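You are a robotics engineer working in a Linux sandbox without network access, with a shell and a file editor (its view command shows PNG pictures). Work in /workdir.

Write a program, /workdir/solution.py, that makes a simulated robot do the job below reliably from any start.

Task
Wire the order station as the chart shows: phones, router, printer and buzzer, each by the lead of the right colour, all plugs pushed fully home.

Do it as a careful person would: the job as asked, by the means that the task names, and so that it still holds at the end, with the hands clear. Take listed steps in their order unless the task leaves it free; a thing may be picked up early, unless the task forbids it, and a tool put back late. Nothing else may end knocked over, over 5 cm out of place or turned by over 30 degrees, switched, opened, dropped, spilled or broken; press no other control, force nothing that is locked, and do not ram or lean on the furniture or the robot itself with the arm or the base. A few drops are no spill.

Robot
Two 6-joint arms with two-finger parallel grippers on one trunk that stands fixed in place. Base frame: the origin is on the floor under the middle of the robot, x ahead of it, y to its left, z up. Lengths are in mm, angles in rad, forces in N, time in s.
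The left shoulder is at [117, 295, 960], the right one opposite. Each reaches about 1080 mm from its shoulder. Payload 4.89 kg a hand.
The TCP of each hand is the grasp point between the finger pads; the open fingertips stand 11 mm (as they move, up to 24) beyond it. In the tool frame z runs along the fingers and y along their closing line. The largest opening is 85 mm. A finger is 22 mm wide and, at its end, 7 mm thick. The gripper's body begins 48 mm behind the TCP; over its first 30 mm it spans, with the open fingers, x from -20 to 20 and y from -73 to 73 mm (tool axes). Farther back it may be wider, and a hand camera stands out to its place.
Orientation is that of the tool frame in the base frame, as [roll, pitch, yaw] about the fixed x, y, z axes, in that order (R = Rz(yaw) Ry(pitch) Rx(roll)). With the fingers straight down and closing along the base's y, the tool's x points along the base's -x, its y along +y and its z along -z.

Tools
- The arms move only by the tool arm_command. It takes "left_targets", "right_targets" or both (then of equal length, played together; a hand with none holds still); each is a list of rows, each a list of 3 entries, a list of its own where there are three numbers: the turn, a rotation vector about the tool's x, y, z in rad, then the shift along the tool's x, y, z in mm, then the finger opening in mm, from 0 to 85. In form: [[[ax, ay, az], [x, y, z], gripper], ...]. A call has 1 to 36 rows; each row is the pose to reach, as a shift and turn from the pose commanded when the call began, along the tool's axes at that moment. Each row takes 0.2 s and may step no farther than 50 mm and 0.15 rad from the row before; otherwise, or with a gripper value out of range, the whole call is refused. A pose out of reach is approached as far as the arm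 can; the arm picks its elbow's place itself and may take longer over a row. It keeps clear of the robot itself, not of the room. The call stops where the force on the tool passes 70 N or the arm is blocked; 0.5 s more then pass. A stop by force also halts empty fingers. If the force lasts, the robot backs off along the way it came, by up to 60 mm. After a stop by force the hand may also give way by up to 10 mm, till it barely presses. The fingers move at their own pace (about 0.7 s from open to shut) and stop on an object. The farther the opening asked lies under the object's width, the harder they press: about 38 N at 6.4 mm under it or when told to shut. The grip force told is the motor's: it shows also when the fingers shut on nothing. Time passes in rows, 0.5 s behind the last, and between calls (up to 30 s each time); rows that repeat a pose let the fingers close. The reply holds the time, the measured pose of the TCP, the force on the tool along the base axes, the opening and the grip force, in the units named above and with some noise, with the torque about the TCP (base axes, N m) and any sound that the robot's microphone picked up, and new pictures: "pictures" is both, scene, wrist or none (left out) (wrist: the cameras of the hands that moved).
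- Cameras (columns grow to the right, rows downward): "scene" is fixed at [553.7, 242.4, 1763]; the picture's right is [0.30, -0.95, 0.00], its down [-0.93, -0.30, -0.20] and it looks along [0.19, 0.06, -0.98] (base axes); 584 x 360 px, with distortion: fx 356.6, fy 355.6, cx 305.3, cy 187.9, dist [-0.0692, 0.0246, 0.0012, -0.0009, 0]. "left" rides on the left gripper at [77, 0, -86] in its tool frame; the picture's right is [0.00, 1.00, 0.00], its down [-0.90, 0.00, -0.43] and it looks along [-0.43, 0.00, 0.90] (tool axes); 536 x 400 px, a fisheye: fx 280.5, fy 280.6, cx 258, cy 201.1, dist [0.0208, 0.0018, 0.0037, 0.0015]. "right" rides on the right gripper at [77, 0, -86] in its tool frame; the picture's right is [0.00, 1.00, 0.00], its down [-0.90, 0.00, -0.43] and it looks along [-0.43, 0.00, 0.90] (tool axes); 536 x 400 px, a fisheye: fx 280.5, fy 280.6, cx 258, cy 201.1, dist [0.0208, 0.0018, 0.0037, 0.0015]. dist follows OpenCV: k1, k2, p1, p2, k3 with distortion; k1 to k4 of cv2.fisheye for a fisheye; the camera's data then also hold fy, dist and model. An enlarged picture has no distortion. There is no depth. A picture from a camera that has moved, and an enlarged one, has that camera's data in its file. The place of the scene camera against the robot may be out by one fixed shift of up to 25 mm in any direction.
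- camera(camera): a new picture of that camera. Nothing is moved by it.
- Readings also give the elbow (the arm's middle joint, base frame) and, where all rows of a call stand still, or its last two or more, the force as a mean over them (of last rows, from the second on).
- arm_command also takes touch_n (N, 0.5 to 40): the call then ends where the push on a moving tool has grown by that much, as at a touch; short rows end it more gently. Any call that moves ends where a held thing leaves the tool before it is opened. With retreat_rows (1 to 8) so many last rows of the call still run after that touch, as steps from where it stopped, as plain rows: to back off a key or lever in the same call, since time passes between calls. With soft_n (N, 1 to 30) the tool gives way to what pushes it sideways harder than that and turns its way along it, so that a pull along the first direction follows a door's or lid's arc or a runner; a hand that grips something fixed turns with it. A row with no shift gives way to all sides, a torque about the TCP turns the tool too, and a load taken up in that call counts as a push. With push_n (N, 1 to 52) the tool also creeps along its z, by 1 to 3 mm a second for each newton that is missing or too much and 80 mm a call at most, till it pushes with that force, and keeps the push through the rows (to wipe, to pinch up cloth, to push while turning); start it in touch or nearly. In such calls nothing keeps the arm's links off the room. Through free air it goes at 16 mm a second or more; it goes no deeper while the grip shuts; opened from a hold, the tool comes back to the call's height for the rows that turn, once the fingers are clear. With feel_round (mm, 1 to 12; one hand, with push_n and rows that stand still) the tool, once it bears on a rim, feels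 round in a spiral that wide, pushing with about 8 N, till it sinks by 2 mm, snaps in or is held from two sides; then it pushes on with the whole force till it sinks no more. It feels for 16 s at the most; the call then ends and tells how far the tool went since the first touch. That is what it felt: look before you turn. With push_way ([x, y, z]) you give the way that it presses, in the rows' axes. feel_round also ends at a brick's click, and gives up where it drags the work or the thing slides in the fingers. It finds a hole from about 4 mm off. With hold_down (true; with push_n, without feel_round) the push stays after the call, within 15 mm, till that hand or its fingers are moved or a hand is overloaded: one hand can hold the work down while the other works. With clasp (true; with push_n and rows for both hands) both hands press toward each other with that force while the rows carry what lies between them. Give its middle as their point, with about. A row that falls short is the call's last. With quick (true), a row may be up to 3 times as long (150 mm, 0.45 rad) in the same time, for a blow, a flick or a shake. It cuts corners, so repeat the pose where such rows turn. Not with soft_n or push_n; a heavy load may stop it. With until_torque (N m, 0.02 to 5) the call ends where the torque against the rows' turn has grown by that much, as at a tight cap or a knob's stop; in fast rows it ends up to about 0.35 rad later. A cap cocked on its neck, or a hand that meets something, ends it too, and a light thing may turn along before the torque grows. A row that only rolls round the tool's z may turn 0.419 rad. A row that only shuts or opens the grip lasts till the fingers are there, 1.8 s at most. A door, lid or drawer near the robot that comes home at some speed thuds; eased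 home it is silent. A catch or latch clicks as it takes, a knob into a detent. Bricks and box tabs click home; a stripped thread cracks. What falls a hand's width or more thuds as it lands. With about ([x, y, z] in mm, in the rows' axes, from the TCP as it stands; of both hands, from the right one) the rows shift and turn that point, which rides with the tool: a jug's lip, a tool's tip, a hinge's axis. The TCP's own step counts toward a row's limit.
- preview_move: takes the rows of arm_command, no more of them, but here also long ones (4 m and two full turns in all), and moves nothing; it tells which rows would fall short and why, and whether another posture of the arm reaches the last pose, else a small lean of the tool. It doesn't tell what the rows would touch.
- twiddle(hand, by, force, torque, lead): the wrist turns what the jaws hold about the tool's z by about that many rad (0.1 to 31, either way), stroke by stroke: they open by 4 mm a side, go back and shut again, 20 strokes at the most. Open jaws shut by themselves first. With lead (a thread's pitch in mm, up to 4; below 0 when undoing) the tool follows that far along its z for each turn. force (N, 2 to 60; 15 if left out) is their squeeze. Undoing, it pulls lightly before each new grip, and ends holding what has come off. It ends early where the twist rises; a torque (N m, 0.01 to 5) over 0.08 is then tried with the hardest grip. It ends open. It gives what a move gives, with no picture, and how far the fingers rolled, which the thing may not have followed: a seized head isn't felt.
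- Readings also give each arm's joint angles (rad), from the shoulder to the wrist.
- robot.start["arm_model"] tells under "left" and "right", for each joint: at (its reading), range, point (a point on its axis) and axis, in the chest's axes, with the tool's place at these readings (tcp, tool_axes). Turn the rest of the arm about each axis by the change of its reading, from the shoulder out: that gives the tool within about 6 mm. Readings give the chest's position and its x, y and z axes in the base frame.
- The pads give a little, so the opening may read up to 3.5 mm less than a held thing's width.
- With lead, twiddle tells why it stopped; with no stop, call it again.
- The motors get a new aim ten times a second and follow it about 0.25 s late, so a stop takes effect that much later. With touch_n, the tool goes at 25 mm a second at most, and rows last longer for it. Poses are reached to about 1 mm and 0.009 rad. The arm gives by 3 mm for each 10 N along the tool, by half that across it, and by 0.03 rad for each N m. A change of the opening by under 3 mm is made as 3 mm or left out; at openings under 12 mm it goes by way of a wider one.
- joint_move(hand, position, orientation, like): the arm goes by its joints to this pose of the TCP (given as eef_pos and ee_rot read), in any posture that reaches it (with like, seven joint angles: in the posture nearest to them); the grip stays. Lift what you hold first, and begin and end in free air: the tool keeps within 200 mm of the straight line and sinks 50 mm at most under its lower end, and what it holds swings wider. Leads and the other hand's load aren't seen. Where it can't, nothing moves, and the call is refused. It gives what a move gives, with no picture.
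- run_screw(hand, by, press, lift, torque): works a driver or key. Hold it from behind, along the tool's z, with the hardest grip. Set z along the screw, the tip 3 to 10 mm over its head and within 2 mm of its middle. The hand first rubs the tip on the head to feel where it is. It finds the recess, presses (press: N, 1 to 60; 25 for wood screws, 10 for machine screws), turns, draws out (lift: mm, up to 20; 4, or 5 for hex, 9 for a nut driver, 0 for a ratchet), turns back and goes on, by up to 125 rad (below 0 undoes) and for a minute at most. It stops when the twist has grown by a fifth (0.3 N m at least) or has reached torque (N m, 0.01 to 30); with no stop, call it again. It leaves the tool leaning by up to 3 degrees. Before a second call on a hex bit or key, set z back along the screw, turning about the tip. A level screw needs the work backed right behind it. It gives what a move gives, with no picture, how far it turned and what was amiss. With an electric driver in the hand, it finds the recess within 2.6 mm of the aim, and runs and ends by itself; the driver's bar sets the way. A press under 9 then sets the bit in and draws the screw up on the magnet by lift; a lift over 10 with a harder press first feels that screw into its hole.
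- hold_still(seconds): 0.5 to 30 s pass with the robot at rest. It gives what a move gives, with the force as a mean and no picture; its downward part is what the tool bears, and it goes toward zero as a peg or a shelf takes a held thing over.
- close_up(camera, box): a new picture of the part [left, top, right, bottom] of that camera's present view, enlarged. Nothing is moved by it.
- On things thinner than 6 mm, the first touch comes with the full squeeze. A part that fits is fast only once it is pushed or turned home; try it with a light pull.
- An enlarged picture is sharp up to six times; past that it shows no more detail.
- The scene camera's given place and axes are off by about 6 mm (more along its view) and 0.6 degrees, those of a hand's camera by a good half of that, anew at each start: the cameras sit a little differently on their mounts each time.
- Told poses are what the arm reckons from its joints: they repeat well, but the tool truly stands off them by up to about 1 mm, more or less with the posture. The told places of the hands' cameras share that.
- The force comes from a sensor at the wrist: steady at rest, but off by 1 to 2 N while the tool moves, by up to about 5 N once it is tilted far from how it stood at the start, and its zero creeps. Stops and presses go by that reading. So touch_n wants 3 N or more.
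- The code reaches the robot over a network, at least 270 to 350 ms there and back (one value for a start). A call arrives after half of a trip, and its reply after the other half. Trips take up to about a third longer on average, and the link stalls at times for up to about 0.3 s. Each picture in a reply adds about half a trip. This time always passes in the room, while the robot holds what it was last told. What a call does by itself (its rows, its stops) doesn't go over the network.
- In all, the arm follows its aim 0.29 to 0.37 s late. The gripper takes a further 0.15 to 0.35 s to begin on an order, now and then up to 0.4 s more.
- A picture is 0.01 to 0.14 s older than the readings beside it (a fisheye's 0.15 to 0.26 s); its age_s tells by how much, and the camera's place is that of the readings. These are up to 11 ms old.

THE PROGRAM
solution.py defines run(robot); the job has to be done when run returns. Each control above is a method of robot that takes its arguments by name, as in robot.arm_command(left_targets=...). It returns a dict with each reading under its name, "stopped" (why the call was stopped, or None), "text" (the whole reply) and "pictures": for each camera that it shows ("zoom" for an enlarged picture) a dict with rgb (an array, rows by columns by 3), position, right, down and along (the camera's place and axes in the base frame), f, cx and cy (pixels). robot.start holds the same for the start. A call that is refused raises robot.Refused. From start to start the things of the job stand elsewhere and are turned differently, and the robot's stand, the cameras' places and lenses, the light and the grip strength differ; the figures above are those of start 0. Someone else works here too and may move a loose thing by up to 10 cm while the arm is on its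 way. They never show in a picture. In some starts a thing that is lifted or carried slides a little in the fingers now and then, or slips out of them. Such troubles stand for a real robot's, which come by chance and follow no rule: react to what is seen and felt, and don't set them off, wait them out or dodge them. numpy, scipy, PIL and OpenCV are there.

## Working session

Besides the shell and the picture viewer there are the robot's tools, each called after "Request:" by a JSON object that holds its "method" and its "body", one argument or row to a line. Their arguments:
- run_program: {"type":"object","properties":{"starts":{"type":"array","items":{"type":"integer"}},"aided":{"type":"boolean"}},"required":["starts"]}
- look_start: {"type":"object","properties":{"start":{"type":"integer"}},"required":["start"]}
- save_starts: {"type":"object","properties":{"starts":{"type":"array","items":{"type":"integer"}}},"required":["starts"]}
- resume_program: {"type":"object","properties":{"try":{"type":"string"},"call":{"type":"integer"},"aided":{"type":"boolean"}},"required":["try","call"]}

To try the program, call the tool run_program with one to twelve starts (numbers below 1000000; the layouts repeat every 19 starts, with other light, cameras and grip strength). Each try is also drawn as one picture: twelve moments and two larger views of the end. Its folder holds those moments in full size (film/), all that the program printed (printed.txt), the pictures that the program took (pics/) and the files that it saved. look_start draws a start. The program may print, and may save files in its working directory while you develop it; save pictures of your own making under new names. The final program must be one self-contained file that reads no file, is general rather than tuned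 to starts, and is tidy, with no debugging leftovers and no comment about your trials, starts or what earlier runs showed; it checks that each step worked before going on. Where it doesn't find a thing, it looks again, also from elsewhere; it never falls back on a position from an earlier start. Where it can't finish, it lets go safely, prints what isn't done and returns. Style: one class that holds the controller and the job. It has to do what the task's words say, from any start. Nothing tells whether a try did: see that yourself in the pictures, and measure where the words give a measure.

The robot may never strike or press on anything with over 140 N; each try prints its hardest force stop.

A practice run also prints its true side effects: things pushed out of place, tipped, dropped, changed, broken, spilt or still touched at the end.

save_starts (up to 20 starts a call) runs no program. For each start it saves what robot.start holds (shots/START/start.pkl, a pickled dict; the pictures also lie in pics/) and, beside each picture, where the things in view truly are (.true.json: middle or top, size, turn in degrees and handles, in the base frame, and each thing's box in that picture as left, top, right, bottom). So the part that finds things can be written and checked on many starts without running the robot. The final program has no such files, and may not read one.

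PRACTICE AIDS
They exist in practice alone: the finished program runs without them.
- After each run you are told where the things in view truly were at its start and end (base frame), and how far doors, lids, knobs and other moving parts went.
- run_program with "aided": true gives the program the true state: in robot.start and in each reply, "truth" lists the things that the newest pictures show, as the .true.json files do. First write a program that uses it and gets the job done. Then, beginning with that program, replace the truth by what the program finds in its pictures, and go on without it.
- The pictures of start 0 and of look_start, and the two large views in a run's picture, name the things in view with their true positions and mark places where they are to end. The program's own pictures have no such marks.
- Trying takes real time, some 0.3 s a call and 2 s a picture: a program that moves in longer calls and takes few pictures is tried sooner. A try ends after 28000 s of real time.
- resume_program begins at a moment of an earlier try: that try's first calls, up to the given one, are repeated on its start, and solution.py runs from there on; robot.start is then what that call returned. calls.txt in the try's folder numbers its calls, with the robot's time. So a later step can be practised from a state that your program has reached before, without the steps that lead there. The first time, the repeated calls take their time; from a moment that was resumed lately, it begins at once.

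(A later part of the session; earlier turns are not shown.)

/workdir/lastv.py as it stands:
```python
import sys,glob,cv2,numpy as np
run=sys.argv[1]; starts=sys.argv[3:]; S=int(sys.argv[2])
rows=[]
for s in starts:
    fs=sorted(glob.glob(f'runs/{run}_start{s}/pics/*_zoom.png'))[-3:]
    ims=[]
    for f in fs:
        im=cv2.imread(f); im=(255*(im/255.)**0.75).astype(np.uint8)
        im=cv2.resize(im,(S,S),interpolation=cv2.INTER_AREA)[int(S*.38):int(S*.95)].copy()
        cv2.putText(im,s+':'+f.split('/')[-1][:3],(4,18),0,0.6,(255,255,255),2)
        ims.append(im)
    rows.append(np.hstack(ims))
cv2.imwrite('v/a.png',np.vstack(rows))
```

Request:
{"method": "run_program", "body": {
  "starts": [96,97,100,101,102,105,106,129,136,164,166,190]
}}

```text
start 96: the program ran to its end; ended at 805 s after 353 calls; force stops 0; side effects: none; picture: runs/033_start96/film.png
truly, at the start (base frame, mm): green lead middle [738.0, 417.0, 742.0]; green plug middle [797.0, 524.0, 745.0], turned 9.0 degrees; green plug middle [754.0, 515.0, 744.0], turned 9.0 degrees; yellow lead middle [653.0, 492.0, 742.0]; yellow plug middle [716.0, 605.0, 745.0], turned -19.0 degrees; yellow plug middle [674.0, 618.0, 744.0], turned -19.0 degrees; pink lead middle [790.0, 219.0, 742.0]; pink plug middle [788.0, 351.0, 745.0], turned 33.0 degrees; pink plug middle [752.0, 326.0, 745.0], turned 33.0 degrees; black lead middle [713.0, 182.0, 742.0]; black plug middle [702.0, 311.0, 746.0], turned 15.0 degrees; black plug middle [659.0, 300.0, 746.0], turned 15.0 degrees; blue lead middle [775.0, -107.0, 742.0]; blue plug middle [763.0, 25.0, 746.0], turned 23.0 degrees; blue plug middle [722.0, 8.0, 746.0], turned 23.0 degrees; white lead middle [656.0, -86.0,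 742.0]
truly, at the end (base frame, mm): green lead middle [711.0, 418.0, 769.0]; green plug middle [799.0, 265.0, 780.0], turned -90.0 degrees; green plug middle [799.0, 575.0, 780.0], turned -90.0 degrees; yellow lead middle [693.0, 353.0, 758.0]; yellow plug middle [800.0, 225.0, 780.0], turned -90.0 degrees; yellow plug middle [799.0, 483.0, 780.0], turned -90.0 degrees; pink lead middle [684.0, 379.0, 757.0]; pink plug middle [801.0, 305.0, 780.0], turned -90.0 degrees; pink plug middle [799.0, 391.0, 780.0], turned -90.0 degrees; black lead middle [676.0, 146.0, 758.0]; black plug middle [801.0, 122.0, 780.0], turned -90.0 degrees; black plug middle [801.0, 185.0, 780.0], turned -90.0 degrees; blue lead middle [676.0, 45.0, 757.0]; blue plug middle [802.0, 2.0, 780.0], turned -90.0 degrees; blue plug middle [802.0, 74.0, 780.0], turned -90.0 degrees; white lead middle [676.0, -86.0, 759.0]
All twelve plugs are home.

start 97: the program ran to its end; ended at 702 s after 331 calls; force stops 0; side effects: none; picture: runs/033_start97/film.png
truly, at the start (base frame, mm): green lead middle [811.0, 581.0, 742.0]; green plug middle [849.0, 704.0, 745.0], turned 27.0 degrees; green plug middle [810.0, 683.0, 744.0], turned 27.0 degrees; yellow lead middle [688.0, 614.0, 742.0]; yellow plug middle [755.0, 725.0, 745.0], turned -21.0 degrees; yellow plug middle [714.0, 739.0, 744.0], turned -21.0 degrees; pink lead middle [721.0, 260.0, 742.0]; pink plug middle [760.0, 380.0, 745.0], turned -14.0 degrees; pink plug middle [717.0, 390.0, 744.0], turned -14.0 degrees; black lead middle [674.0, 156.0, 743.0]; black plug middle [682.0, 251.0, 746.0], turned -18.0 degrees; black plug middle [641.0, 264.0, 746.0], turned -18.0 degrees; blue lead middle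 [686.0, -58.0, 742.0]; blue plug middle [773.0, 38.0, 746.0], turned -33.0 degrees; blue plug middle [738.0, 63.0, 746.0], turned -31.0 degrees; white lead middle [647.0, -64.0, 743.0]
truly, at the end (base frame, mm): green lead middle [710.0, 478.0, 762.0]; green plug middle [801.0, 315.0, 780.0], turned -90.0 degrees; green plug middle [799.0, 625.0, 780.0], turned -90.0 degrees; yellow lead middle [693.0, 405.0, 759.0]; yellow plug middle [800.0, 275.0, 780.0], turned -90.0 degrees; yellow plug middle [799.0, 533.0, 780.0], turned -90.0 degrees; pink lead middle [677.0, 390.0, 756.0]; pink plug middle [800.0, 355.0, 780.0], turned -90.0 degrees; pink plug middle [799.0, 441.0, 780.0], turned -90.0 degrees; black lead middle [711.0, 156.0, 759.0]; black plug middle [800.0, 172.0, 779.0], turned -90.0 degrees; black plug middle [801.0, 235.0, 780.0], turned -90.0 degrees; blue lead middle [676.0, 86.0, 759.0]; blue plug middle [803.0, 52.0, 780.0], turned -90.0 degrees; blue plug middle [803.0, 124.0, 780.0], turned -90.0 degrees; white lead middle [676.0, -41.0, 759.0]
All twelve plugs are home.

start 100: the program ran to its end; ended at 716 s after 316 calls; force stops 0; side effects: none; picture: runs/033_start100/film.png
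truly, at the start (base frame, mm): green lead middle [860.0, 583.0, 742.0]; green plug middle [870.0, 711.0, 745.0], turned 5.0 degrees; green plug middle [827.0, 706.0, 744.0], turned 5.0 degrees; yellow lead middle [670.0, 566.0, 742.0]; yellow plug middle [761.0, 658.0, 745.0], turned -35.0 degrees; yellow plug middle [724.0, 682.0, 744.0], turned -35.0 degrees; pink lead middle [787.0, 152.0, 750.0]; pink plug middle [806.0, 265.0, 745.0], turned 32.0 degrees; pink plug middle [769.0, 240.0, 744.0], turned 32.0 degrees; black lead middle [800.0, 361.0, 742.0]; black plug middle [838.0, 486.0, 746.0], turned 16.0 degrees; black plug middle [796.0, 476.0, 746.0], turned 14.0 degrees; blue lead middle [769.0, -62.0, 742.0]; blue plug middle [808.0, 58.0, 746.0], turned -18.0 degrees; blue plug middle [766.0, 71.0, 746.0], turned -18.0 degrees; white lead middle [661.0, -120.0, 742.0]
truly, at the end (base frame, mm): green lead middle [758.0, 467.0, 758.0]; green plug middle [850.0, 315.0, 780.0], turned -90.0 degrees; green plug middle [849.0, 625.0, 780.0], turned -90.0 degrees; yellow lead middle [743.0, 406.0, 760.0]; yellow plug middle [850.0, 275.0, 781.0], turned -90.0 degrees; yellow plug middle [849.0, 533.0, 780.0], turned -90.0 degrees; pink lead middle [770.0, 452.0, 768.0]; pink plug middle [850.0, 354.0, 781.0], turned -87.0 degrees; pink plug middle [849.0, 441.0, 780.0], turned -90.0 degrees; black lead middle [816.0, 280.0, 771.0]; black plug middle [851.0, 172.0, 780.0], turned -91.0 degrees; black plug middle [849.0, 236.0, 780.0], turned -93.0 degrees; blue lead middle [726.0, 78.0, 758.0]; blue plug middle [853.0, 52.0, 780.0], turned -90.0 degrees; blue plug middle [852.0, 124.0, 780.0], turned -90.0 degrees; white lead middle [726.0, -43.0, 759.0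]
All twelve plugs are home.

start 101: the program ran to its end; ended at 678 s after 314 calls; force stops 0; side effects: none; picture: runs/033_start101/film.png
truly, at the start (base frame, mm): green lead middle [860.0, 466.0, 742.0]; green plug middle [852.0, 597.0, 745.0], turned 22.0 degrees; green plug middle [812.0, 579.0, 744.0], turned 22.0 degrees; yellow lead middle [724.0, 371.0, 742.0]; yellow plug middle [721.0, 472.0, 745.0], turned -11.0 degrees; yellow plug middle [678.0, 479.0, 744.0], turned -11.0 degrees; pink lead middle [811.0, 199.0, 742.0]; pink plug middle [819.0, 329.0, 745.0], turned 13.0 degrees; pink plug middle [776.0, 318.0, 744.0], turned 13.0 degrees; black lead middle [623.0, 189.0, 730.0]; black plug middle [718.0, 273.0, 746.0], turned -39.0 degrees; black plug middle [684.0, 301.0, 746.0], turned -39.0 degrees; blue lead middle [772.0, -161.0, 742.0]; blue plug middle [813.0, -37.0, 746.0], turned -8.0 degrees; blue plug middle [769.0, -31.0, 746.0], turned -8.0 degrees; white lead middle [710.0, -90.0, 742.0]
truly, at the end (base frame, mm): green lead middle [755.0, 420.0, 762.0]; green plug middle [850.0, 265.0, 780.0], turned -90.0 degrees; green plug middle [849.0, 575.0, 780.0], turned -90.0 degrees; yellow lead middle [759.0, 337.0, 762.0]; yellow plug middle [850.0, 225.0, 780.0], turned -90.0 degrees; yellow plug middle [849.0, 483.0, 780.0], turned -90.0 degrees; pink lead middle [728.0, 358.0, 755.0]; pink plug middle [850.0, 305.0, 780.0], turned -90.0 degrees; pink plug middle [849.0, 391.0, 780.0], turned -90.0 degrees; black lead middle [726.0, 147.0, 758.0]; black plug middle [851.0, 122.0, 780.0], turned -90.0 degrees; black plug middle [851.0, 185.0, 780.0], turned -90.0 degrees; blue lead middle [726.0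, 41.0, 758.0]; blue plug middle [852.0, 2.0, 780.0], turned -90.0 degrees; blue plug middle [852.0, 74.0, 780.0], turned -90.0 degrees; white lead middle [726.0, -88.0, 759.0]
All twelve plugs are home.

start 102: the program ran to its end; ended at 730 s after 325 calls; force stops 0; side effects: none; picture: runs/033_start102/film.png
truly, at the start (base frame, mm): green lead middle [834.0, 603.0, 742.0]; green plug middle [930.0, 692.0, 745.0], turned -31.0 degrees; green plug middle [891.0, 713.0, 744.0], turned -31.0 degrees; yellow lead middle [699.0, 433.0, 742.0]; yellow plug middle [718.0, 561.0, 745.0], turned 1.0 degrees; yellow plug middle [674.0, 559.0, 744.0], turned 1.0 degrees; pink lead middle [778.0, 172.0, 742.0]; pink plug middle [809.0, 297.0, 745.0], turned -4.0 degrees; pink plug middle [765.0, 299.0, 744.0], turned -4.0 degrees; black lead middle [729.0, 237.0, 742.0]; black plug middle [747.0, 367.0, 746.0], turned 18.0 degrees; black plug middle [702.0, 357.0, 746.0], turned 15.0 degrees; blue lead middle [773.0, -111.0, 742.0]; blue plug middle [807.0, 16.0, 746.0], turned -5.0 degrees; blue plug middle [763.0, 20.0, 746.0], turned -5.0 degrees; white lead middle [701.0, -92.0, 742.0]
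truly, at the end (base frame, mm): green lead middle [756.0, 473.0, 761.0]; green plug middle [850.0, 315.0, 780.0], turned -90.0 degrees; green plug middle [849.0, 625.0, 780.0], turned -90.0 degrees; yellow lead middle [761.0, 402.0, 762.0]; yellow plug middle [850.0, 275.0, 780.0], turned -90.0 degrees; yellow plug middle [849.0, 533.0, 780.0], turned -90.0 degrees; pink lead middle [728.0, 399.0, 754.0]; pink plug middle [850.0, 355.0, 780.0], turned -90.0 degrees; pink plug middle [849.0, 441.0, 780.0], turned -90.0 degrees; black lead middle [733.0, 237.0, 758.0]; black plug middle [851.0, 172.0, 780.0], turned -90.0 degrees; black plug middle [850.0, 235.0, 779.0], turned -90.0 degrees; blue lead middle [726.0, 94.0, 758.0]; blue plug middle [853.0, 52.0, 780.0], turned -90.0 degrees; blue plug middle [852.0, 124.0, 779.0], turned -90.0 degrees; white lead middle [726.0, -37.0, 759.0]
All twelve plugs are home.

start 105: the program ran to its end; ended at 648 s after 295 calls; force stops 0; side effects: none; picture: runs/033_start105/film.png
truly, at the start (base frame, mm): green lead middle [704.0, 513.0, 742.0]; green plug middle [771.0, 623.0, 745.0], turned -22.0 degrees; green plug middle [730.0, 638.0, 744.0], turned -22.0 degrees; yellow lead middle [626.0, 474.0, 742.0]; yellow plug middle [673.0, 594.0, 745.0], turned -12.0 degrees; yellow plug middle [630.0, 602.0, 744.0], turned -12.0 degrees; pink lead middle [717.0, 252.0, 743.0]; pink plug middle [758.0, 370.0, 745.0], turned -14.0 degrees; pink plug middle [715.0, 379.0, 744.0], turned -14.0 degrees; black lead middle [716.0, 150.0, 742.0]; black plug middle [692.0, 277.0, 746.0], turned 21.0 degrees; black plug middle [651.0, 261.0, 746.0], turned 21.0 degrees; blue lead middle [621.0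, -35.0, 742.0]; blue plug middle [676.0, 84.0, 746.0], turned -15.0 degrees; blue plug middle [633.0, 95.0, 746.0], turned -15.0 degrees; white lead middle [698.0, -141.0, 742.0]
truly, at the end (base frame, mm): green lead middle [705.0, 468.0, 761.0]; green plug middle [800.0, 315.0, 780.0], turned -90.0 degrees; green plug middle [799.0, 625.0, 780.0], turned -90.0 degrees; yellow lead middle [693.0, 404.0, 757.0]; yellow plug middle [800.0, 275.0, 780.0], turned -90.0 degrees; yellow plug middle [799.0, 533.0, 780.0], turned -90.0 degrees; pink lead middle [729.0, 322.0, 763.0]; pink plug middle [800.0, 355.0, 780.0], turned -90.0 degrees; pink plug middle [799.0, 441.0, 780.0], turned -90.0 degrees; black lead middle [689.0, 237.0, 757.0]; black plug middle [801.0, 172.0, 780.0], turned -90.0 degrees; black plug middle [801.0, 235.0, 780.0], turned -90.0 degrees; blue lead middle [676.0, 93.0, 758.0]; blue plug middle [802.0, 52.0, 780.0], turned -90.0 degrees; blue plug middle [802.0, 124.0, 779.0], turned -90.0 degrees; white lead middle [676.0, -41.0, 758.0]
All twelve plugs are home.

start 106: the program ran to its end; ended at 756 s after 335 calls; force stops 0; side effects: none; picture: runs/033_start106/film.png
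truly, at the start (base frame, mm): green lead middle [842.0, -156.0, 742.0]; green plug middle [970.0, -154.0, 745.0], turned -79.0 degrees; green plug middle [961.0, -111.0, 744.0], turned -79.0 degrees; yellow lead middle [730.0, -185.0, 743.0]; yellow plug middle [830.0, -111.0, 745.0], turned -43.0 degrees; yellow plug middle [797.0, -82.0, 744.0], turned -43.0 degrees; pink lead middle [592.0, -445.0, 742.0]; pink plug middle [697.0, -370.0, 745.0], turned -45.0 degrees; pink plug middle [665.0, -340.0, 744.0], turned -45.0 degrees; black lead middle [553.0, -333.0, 742.0]; black plug middle [672.0, -283.0, 746.0], turned -57.0 degrees; black plug middle [649.0, -246.0, 746.0], turned -57.0 degrees; blue lead middle [427.0, -672.0, 742.0]; blue plug middle [499.0, -559.0, 746.0], turned -12.0 degrees; blue plug middle [456.0, -551.0, 746.0], turned -12.0 degrees; white lead middle [309.0, -584.0, 742.0]
truly, at the end (base frame, mm): green lead middle [759.0, -238.0, 762.0]; green plug middle [718.0, -414.0, 780.0], turned -135.0 degrees; green plug middle [937.0, -193.0, 780.0], turned -135.0 degrees; yellow lead middle [706.0, -273.0, 759.0]; yellow plug middle [690.0, -442.0, 780.0], turned -135.0 degrees; yellow plug middle [872.0, -259.0, 780.0], turned -135.0 degrees; pink lead middle [689.0, -269.0, 755.0]; pink plug middle [747.0, -385.0, 780.0], turned -135.0 degrees; pink plug middle [806.0, -324.0, 780.0], turned -135.0 degrees; black lead middle [551.0, -404.0, 758.0]; black plug middle [617.0, -515.0, 780.0], turned -135.0 degrees; black plug middle [662.0, -470.0, 780.0], turned -135.0 degrees; blue lead middle [482.0, -476.0, 758.0]; blue plug middle [534.0, -601.0, 780.0], turned -135.0 degrees; blue plug middle [585.0, -550.0, 780.0], turned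 -135.0 degrees; white lead middle [370.0, -591.0, 765.0]
All twelve plugs are home.

start 129: the program ran to its end; ended at 726 s after 315 calls; force stops 0; side effects: none; picture: runs/033_start129/film.png
truly, at the start (base frame, mm): green lead middle [816.0, -185.0, 742.0]; green plug middle [938.0, -157.0, 745.0], turned -75.0 degrees; green plug middle [925.0, -115.0, 744.0], turned -75.0 degrees; yellow lead middle [717.0, -192.0, 742.0]; yellow plug middle [825.0, -136.0, 745.0], turned -48.0 degrees; yellow plug middle [794.0, -104.0, 744.0], turned -48.0 degrees; pink lead middle [617.0, -521.0, 779.0]; pink plug middle [669.0, -420.0, 745.0], turned -15.0 degrees; pink plug middle [626.0, -410.0, 744.0], turned -15.0 degrees; black lead middle [596.0, -384.0, 742.0]; black plug middle [694.0, -301.0, 746.0], turned -40.0 degrees; black plug middle [661.0, -273.0, 746.0], turned -40.0 degrees; blue lead middle [453.0, -653.0, 742.0]; blue plug middle [548.0, -559.0, 746.0], turned -27.0 degrees; blue plug middle [508.0, -539.0, 746.0], turned -27.0 degrees; white lead middle [353.0, -579.0, 742.0]
truly, at the end (base frame, mm): green lead middle [757.0, -242.0, 761.0]; green plug middle [718.0, -414.0, 780.0], turned -135.0 degrees; green plug middle [937.0, -193.0, 780.0], turned -135.0 degrees; yellow lead middle [721.0, -268.0, 758.0]; yellow plug middle [690.0, -442.0, 780.0], turned -135.0 degrees; yellow plug middle [872.0, -259.0, 780.0], turned -135.0 degrees; pink lead middle [669.0, -342.0, 762.0]; pink plug middle [747.0, -385.0, 780.0], turned -135.0 degrees; pink plug middle [807.0, -324.0, 780.0], turned -135.0 degrees; black lead middle [597.0, -382.0, 761.0]; black plug middle [617.0, -515.0, 780.0], turned -135.0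 degrees; black plug middle [662.0, -470.0, 780.0], turned -135.0 degrees; blue lead middle [547.0, -464.0, 764.0]; blue plug middle [534.0, -601.0, 780.0], turned -135.0 degrees; blue plug middle [584.0, -550.0, 780.0], turned -135.0 degrees; white lead middle [382.0, -574.0, 759.0]
All twelve plugs are home.

start 136: the program ran to its end; ended at 745 s after 341 calls; force stops 0; side effects: none; picture: runs/033_start136/film.png
truly, at the start (base frame, mm): green lead middle [708.0, 676.0, 745.0]; green plug middle [775.0, 783.0, 745.0], turned -21.0 degrees; green plug middle [734.0, 798.0, 744.0], turned -21.0 degrees; yellow lead middle [686.0, 579.0, 742.0]; yellow plug middle [688.0, 709.0, 745.0], turned 9.0 degrees; yellow plug middle [645.0, 700.0, 744.0], turned 9.0 degrees; pink lead middle [727.0, 235.0, 742.0]; pink plug middle [767.0, 358.0, 745.0], turned -8.0 degrees; pink plug middle [723.0, 363.0, 744.0], turned -8.0 degrees; black lead middle [612.0, 293.0, 742.0]; black plug middle [669.0, 408.0, 746.0], turned -16.0 degrees; black plug middle [627.0, 421.0, 746.0], turned -16.0 degrees; blue lead middle [716.0, 53.0, 743.0]; blue plug middle [760.0, 175.0, 746.0], turned -10.0 degrees; blue plug middle [717.0, 182.0, 746.0], turned -10.0 degrees; white lead middle [744.0, -39.0, 742.0]
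truly, at the end (base frame, mm): green lead middle [705.0, 571.0, 760.0]; green plug middle [800.0, 415.0, 780.0], turned -90.0 degrees; green plug middle [799.0, 725.0, 780.0], turned -90.0 degrees; yellow lead middle [691.0, 508.0, 786.0]; yellow plug middle [800.0, 375.0, 780.0], turned -90.0 degrees; yellow plug middle [799.0, 633.0, 780.0], turned -90.0 degrees; pink lead middle [686.0, 505.0, 768.0]; pink plug middle [800.0, 455.0, 780.0], turned -90.0 degrees; pink plug middle [799.0, 541.0, 780.0], turned -90.0 degrees; black lead middle [676.0, 309.0, 758.0]; black plug middle [801.0, 272.0, 780.0], turned -90.0 degrees; black plug middle [801.0, 335.0, 780.0], turned -90.0 degrees; blue lead middle [680.0, 172.0, 758.0]; blue plug middle [802.0, 152.0, 780.0], turned -90.0 degrees; blue plug middle [802.0, 224.0, 780.0], turned -90.0 degrees; white lead middle [678.0, 76.0, 758.0]
All twelve plugs are home.

start 164: the program ran to its end; ended at 595 s after 282 calls; force stops 0; side effects: none; picture: runs/033_start164/film.png
truly, at the start (base frame, mm): green lead middle [718.0, 582.0, 744.0]; green plug middle [769.0, 700.0, 745.0], turned -7.0 degrees; green plug middle [727.0, 709.0, 745.0], turned -12.0 degrees; yellow lead middle [699.0, 623.0, 744.0]; yellow plug middle [684.0, 748.0, 745.0], turned 18.0 degrees; yellow plug middle [640.0, 739.0, 744.0], turned 11.0 degrees; pink lead middle [731.0, 211.0, 743.0]; pink plug middle [739.0, 320.0, 745.0], turned -3.0 degrees; pink plug middle [695.0, 320.0, 744.0], turned -3.0 degrees; black lead middle [682.0, 316.0, 742.0]; black plug middle [739.0, 432.0, 746.0], turned -16.0 degrees; black plug middle [697.0, 444.0, 746.0], turned -16.0 degrees; blue lead middle [716.0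, -17.0, 744.0]; blue plug middle [770.0, 107.0, 746.0], turned -23.0 degrees; blue plug middle [740.0, 103.0, 746.0], turned -21.0 degrees; white lead middle [674.0, 9.0, 742.0]
truly, at the end (base frame, mm): green lead middle [706.0, 519.0, 759.0]; green plug middle [800.0, 365.0, 780.0], turned -90.0 degrees; green plug middle [799.0, 675.0, 780.0], turned -90.0 degrees; yellow lead middle [723.0, 469.0, 770.0]; yellow plug middle [800.0, 325.0, 780.0], turned -90.0 degrees; yellow plug middle [799.0, 583.0, 780.0], turned 90.0 degrees; pink lead middle [699.0, 415.0, 754.0]; pink plug middle [800.0, 405.0, 780.0], turned -90.0 degrees; pink plug middle [799.0, 491.0, 780.0], turned -90.0 degrees; black lead middle [707.0, 317.0, 760.0]; black plug middle [801.0, 222.0, 780.0], turned -90.0 degrees; black plug middle [801.0, 285.0, 780.0], turned -90.0 degrees; blue lead middle [676.0, 140.0, 758.0]; blue plug middle [802.0, 102.0, 780.0], turned -90.0 degrees; blue plug middle [802.0, 174.0, 780.0], turned -90.0 degrees; white lead middle [676.0, 13.0, 758.0]
All twelve plugs are home.

start 166: the program ran to its end; ended at 698 s after 317 calls; force stops 0; side effects: none; picture: runs/033_start166/film.png
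truly, at the start (base frame, mm): green lead middle [888.0, -226.0, 742.0]; green plug middle [1002.0, -167.0, 745.0], turned -53.0 degrees; green plug middle [975.0, -133.0, 744.0], turned -53.0 degrees; yellow lead middle [683.0, -187.0, 742.0]; yellow plug middle [806.0, -146.0, 745.0], turned -62.0 degrees; yellow plug middle [784.0, -108.0, 744.0], turned -62.0 degrees; pink lead middle [597.0, -488.0, 742.0]; pink plug middle [689.0, -395.0, 745.0], turned -29.0 degrees; pink plug middle [650.0, -375.0, 745.0], turned -29.0 degrees; black lead middle [608.0, -346.0, 742.0]; black plug middle [738.0, -353.0, 746.0], turned -79.0 degrees; black plug middle [729.0, -310.0, 746.0], turned -79.0 degrees; blue lead middle [386.0, -648.0, 742.0]; blue plug middle [501.0, -585.0, 746.0], turned -52.0 degrees; blue plug middle [474.0, -550.0, 746.0], turned -52.0 degrees; white lead middle [323.0, -601.0, 742.0]
truly, at the end (base frame, mm): green lead middle [759.0, -238.0, 763.0]; green plug middle [718.0, -414.0, 780.0], turned -135.0 degrees; green plug middle [936.0, -194.0, 780.0], turned -135.0 degrees; yellow lead middle [705.0, -275.0, 760.0]; yellow plug middle [690.0, -442.0, 780.0], turned -135.0 degrees; yellow plug middle [872.0, -259.0, 780.0], turned -135.0 degrees; pink lead middle [696.0, -262.0, 755.0]; pink plug middle [747.0, -385.0, 780.0], turned -135.0 degrees; pink plug middle [807.0, -324.0, 780.0], turned -135.0 degrees; black lead middle [562.0, -396.0, 759.0]; black plug middle [617.0, -515.0, 780.0], turned -135.0 degrees; black plug middle [662.0, -470.0, 780.0], turned -135.0 degrees; blue lead middle [473.0, -483.0, 758.0]; blue plug middle [534.0, -601.0, 780.0], turned -135.0 degrees; blue plug middle [585.0, -550.0, 780.0], turned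 -135.0 degrees; white lead middle [381.0, -575.0, 759.0]
All twelve plugs are home.

start 190: the program ran to its end; ended at 1044 s after 460 calls; force stops 0; side effects: none; picture: runs/033_start190/film.png
truly, at the start (base frame, mm): green lead middle [765.0, 518.0, 742.0]; green plug middle [795.0, 638.0, 745.0], turned 24.0 degrees; green plug middle [755.0, 619.0, 744.0], turned 24.0 degrees; yellow lead middle [639.0, 493.0, 742.0]; yellow plug middle [691.0, 611.0, 745.0], turned -14.0 degrees; yellow plug middle [648.0, 621.0, 744.0], turned -14.0 degrees; pink lead middle [762.0, 224.0, 743.0]; pink plug middle [739.0, 352.0, 745.0], turned 18.0 degrees; pink plug middle [701.0, 335.0, 745.0], turned 20.0 degrees; black lead middle [739.0, 303.0, 743.0]; black plug middle [767.0, 428.0, 746.0], turned 1.0 degrees; black plug middle [723.0, 431.0, 746.0], turned -4.0 degrees; blue lead middle [725.0, -25.0, 742.0]; blue plug middle [774.0, 96.0, 746.0], turned -12.0 degrees; blue plug middle [731.0, 105.0, 746.0], turned -12.0 degrees; white lead middle [639.0, -2.0, 742.0]
truly, at the end (base frame, mm): green lead middle [728.0, 508.0, 760.0]; green plug middle [800.0, 365.0, 780.0], turned -89.0 degrees; green plug middle [799.0, 675.0, 780.0], turned 90.0 degrees; yellow lead middle [693.0, 454.0, 760.0]; yellow plug middle [801.0, 325.0, 780.0], turned -90.0 degrees; yellow plug middle [799.0, 583.0, 780.0], turned -90.0 degrees; pink lead middle [735.0, 372.0, 763.0]; pink plug middle [800.0, 405.0, 780.0], turned -90.0 degrees; pink plug middle [799.0, 491.0, 780.0], turned -90.0 degrees; black lead middle [725.0, 278.0, 757.0]; black plug middle [801.0, 222.0, 780.0], turned -91.0 degrees; black plug middle [801.0, 285.0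, 780.0], turned -91.0 degrees; blue lead middle [676.0, 143.0, 758.0]; blue plug middle [803.0, 102.0, 780.0], turned -90.0 degrees; blue plug middle [802.0, 174.0, 780.0], turned -90.0 degrees; white lead middle [676.0, 14.0, 759.0]
All twelve plugs are home.
```

```bash
cd /workdir && cmp solution.py final.py && echo same && python3 lastv.py 033 480 96 97 100 101 102 105 && ls -la v/a.png
```

```text
same
-rw-r--r-- 1 agent agent 3202989 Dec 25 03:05 v/a.png
```

View /workdir/v/a.png

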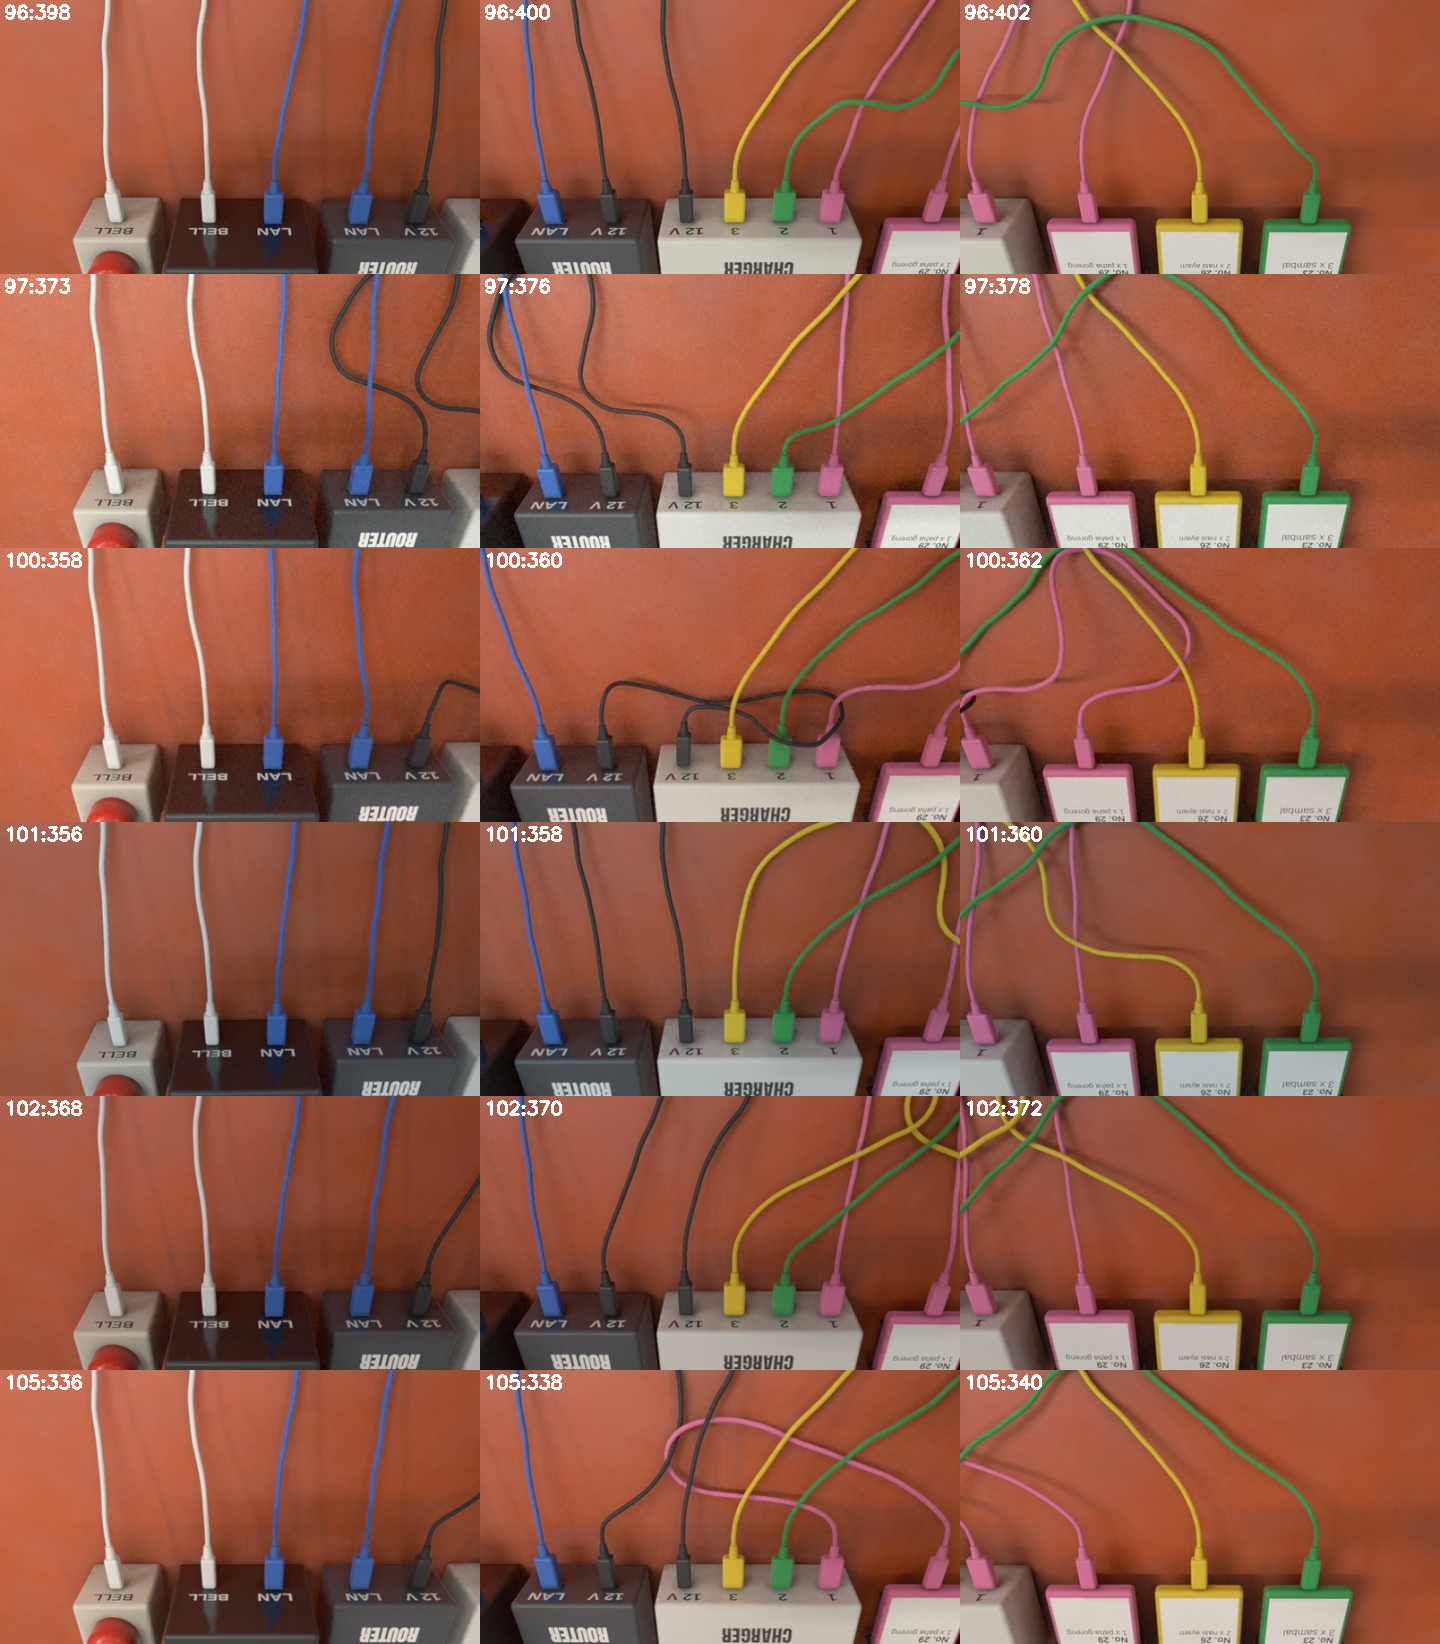

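```bash
cd /workdir && python3 lastv.py 033 480 106 129 136 164 166 190 && cp v/a.png v/b.png && ls -d */ | head -50; ls tries 2>/dev/null | tail -15
```

```text
__pycache__/
pics/
runs/
shots/
src/
src_v1/
src_v2/
src_v3/
src_v4/
src_v5/
src_v6/
src_v7/
start0/
v/
```

View /workdir/v/b.png

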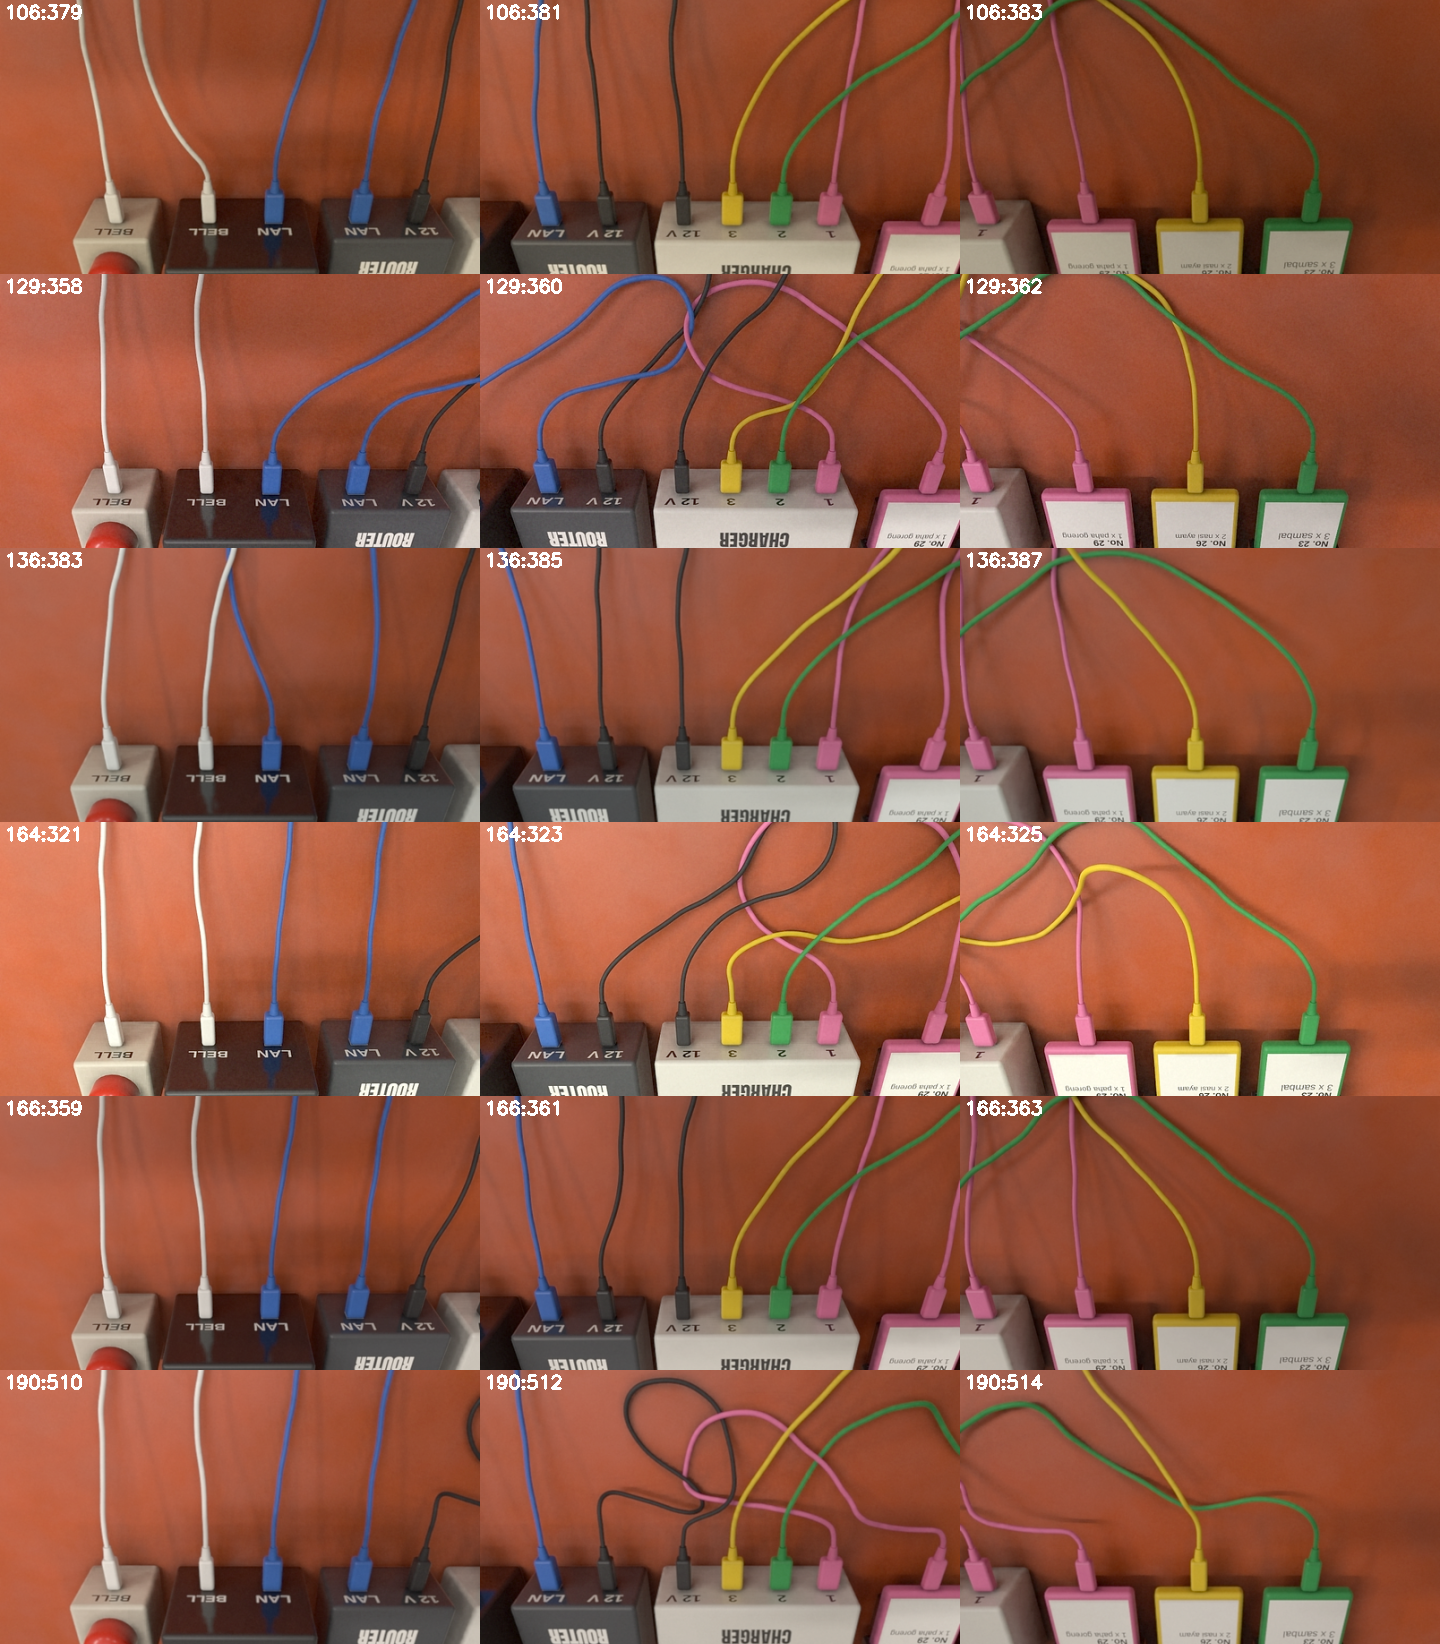

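```bash
cd /workdir && ls runs | tail -14; ls runs/033_start190; cat runs/033_start190/printed.txt | head -40; for s in 96 97 100 101 102 105 106 129 136 164 166 190; do echo "== $s: $(wc -l < runs/033_start$s/calls.txt) calls; $(cat runs/033_start$s/printed.txt | tr '\n' '|' | cut -c1-300)"; done; cat allv.py; head -30 runs/033_start190/calls.txt | cut -c1-220
```

```text
031_start171
032_start147
033_start100
033_start101
033_start102
033_start105
033_start106
033_start129
033_start136
033_start164
033_start166
033_start190
033_start96
033_start97
calls.txt
film
film.png
pics
printed.txt
solution.py
All twelve plugs are home.
== 96: 353 calls; All twelve plugs are home.|
== 97: 331 calls; All twelve plugs are home.|
== 100: 316 calls; All twelve plugs are home.|
== 101: 314 calls; All twelve plugs are home.|
== 102: 325 calls; All twelve plugs are home.|
== 105: 295 calls; All twelve plugs are home.|
== 106: 335 calls; All twelve plugs are home.|
== 129: 315 calls; All twelve plugs are home.|
== 136: 341 calls; All twelve plugs are home.|
== 164: 282 calls; All twelve plugs are home.|
== 166: 317 calls; All twelve plugs are home.|
== 190: 460 calls; All twelve plugs are home.|
import sys,glob,cv2,numpy as np
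run=sys.argv[1]; a,b=int(sys.argv[2]),int(sys.argv[3]); S=int(sys.argv[4]); C=int(sys.argv[5])
fs=[f for f in sorted(glob.glob(f'runs/{run}/pics/*_zoom.png')) if a<=int(f.split('/')[-1][:3])<=b]
ims=[]
for f in fs:
    im=cv2.imread(f); im=(255*(im/255.)**0.75).astype(np.uint8)
    im=cv2.resize(im,(S,S),interpolation=cv2.INTER_AREA)
    cv2.putText(im,f.split('/')[-1][:3],(3,13),0,0.45,(255,255,255),1)
    ims.append(im)
while len(ims)%C: ims.append(np.zeros_like(ims[0]))
cv2.imwrite('v/a.png',np.vstack([np.hstack(ims[i:i+C]) for i in range(0,len(ims),C)]))
print(len(fs))
1 3.5 s arm_command
2 6.5 s arm_command
3 6.9 s close_up
4 10.6 s arm_command
5 11.0 s close_up
6 15.7 s arm_command
7 16.1 s close_up
8 19.4 s arm_command
9 19.7 s close_up
10 22.8 s arm_command
11 23.2 s close_up
12 26.7 s arm_command
13 27.1 s close_up
14 32.4 s arm_command
15 32.8 s close_up
16 36.9 s arm_command
17 37.3 s close_up
18 40.4 s arm_command
19 44.8 s arm_command
20 46.2 s arm_command
21 50.1 s arm_command
22 50.5 s close_up
23 56.1 s arm_command
24 56.5 s close_up
25 61.8 s arm_command
26 62.2 s close_up
27 66.6 s arm_command
28 67.0 s close_up
29 71.4 s arm_command
30 71.7 s close_up
```

```bash
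cd /workdir && python3 allv.py 033_start190 30 700 118 16; python3 -c "
from PIL import Image; print(Image.open('/workdir/v/a.png').size)"
```

```text
128
(1888, 944)
```

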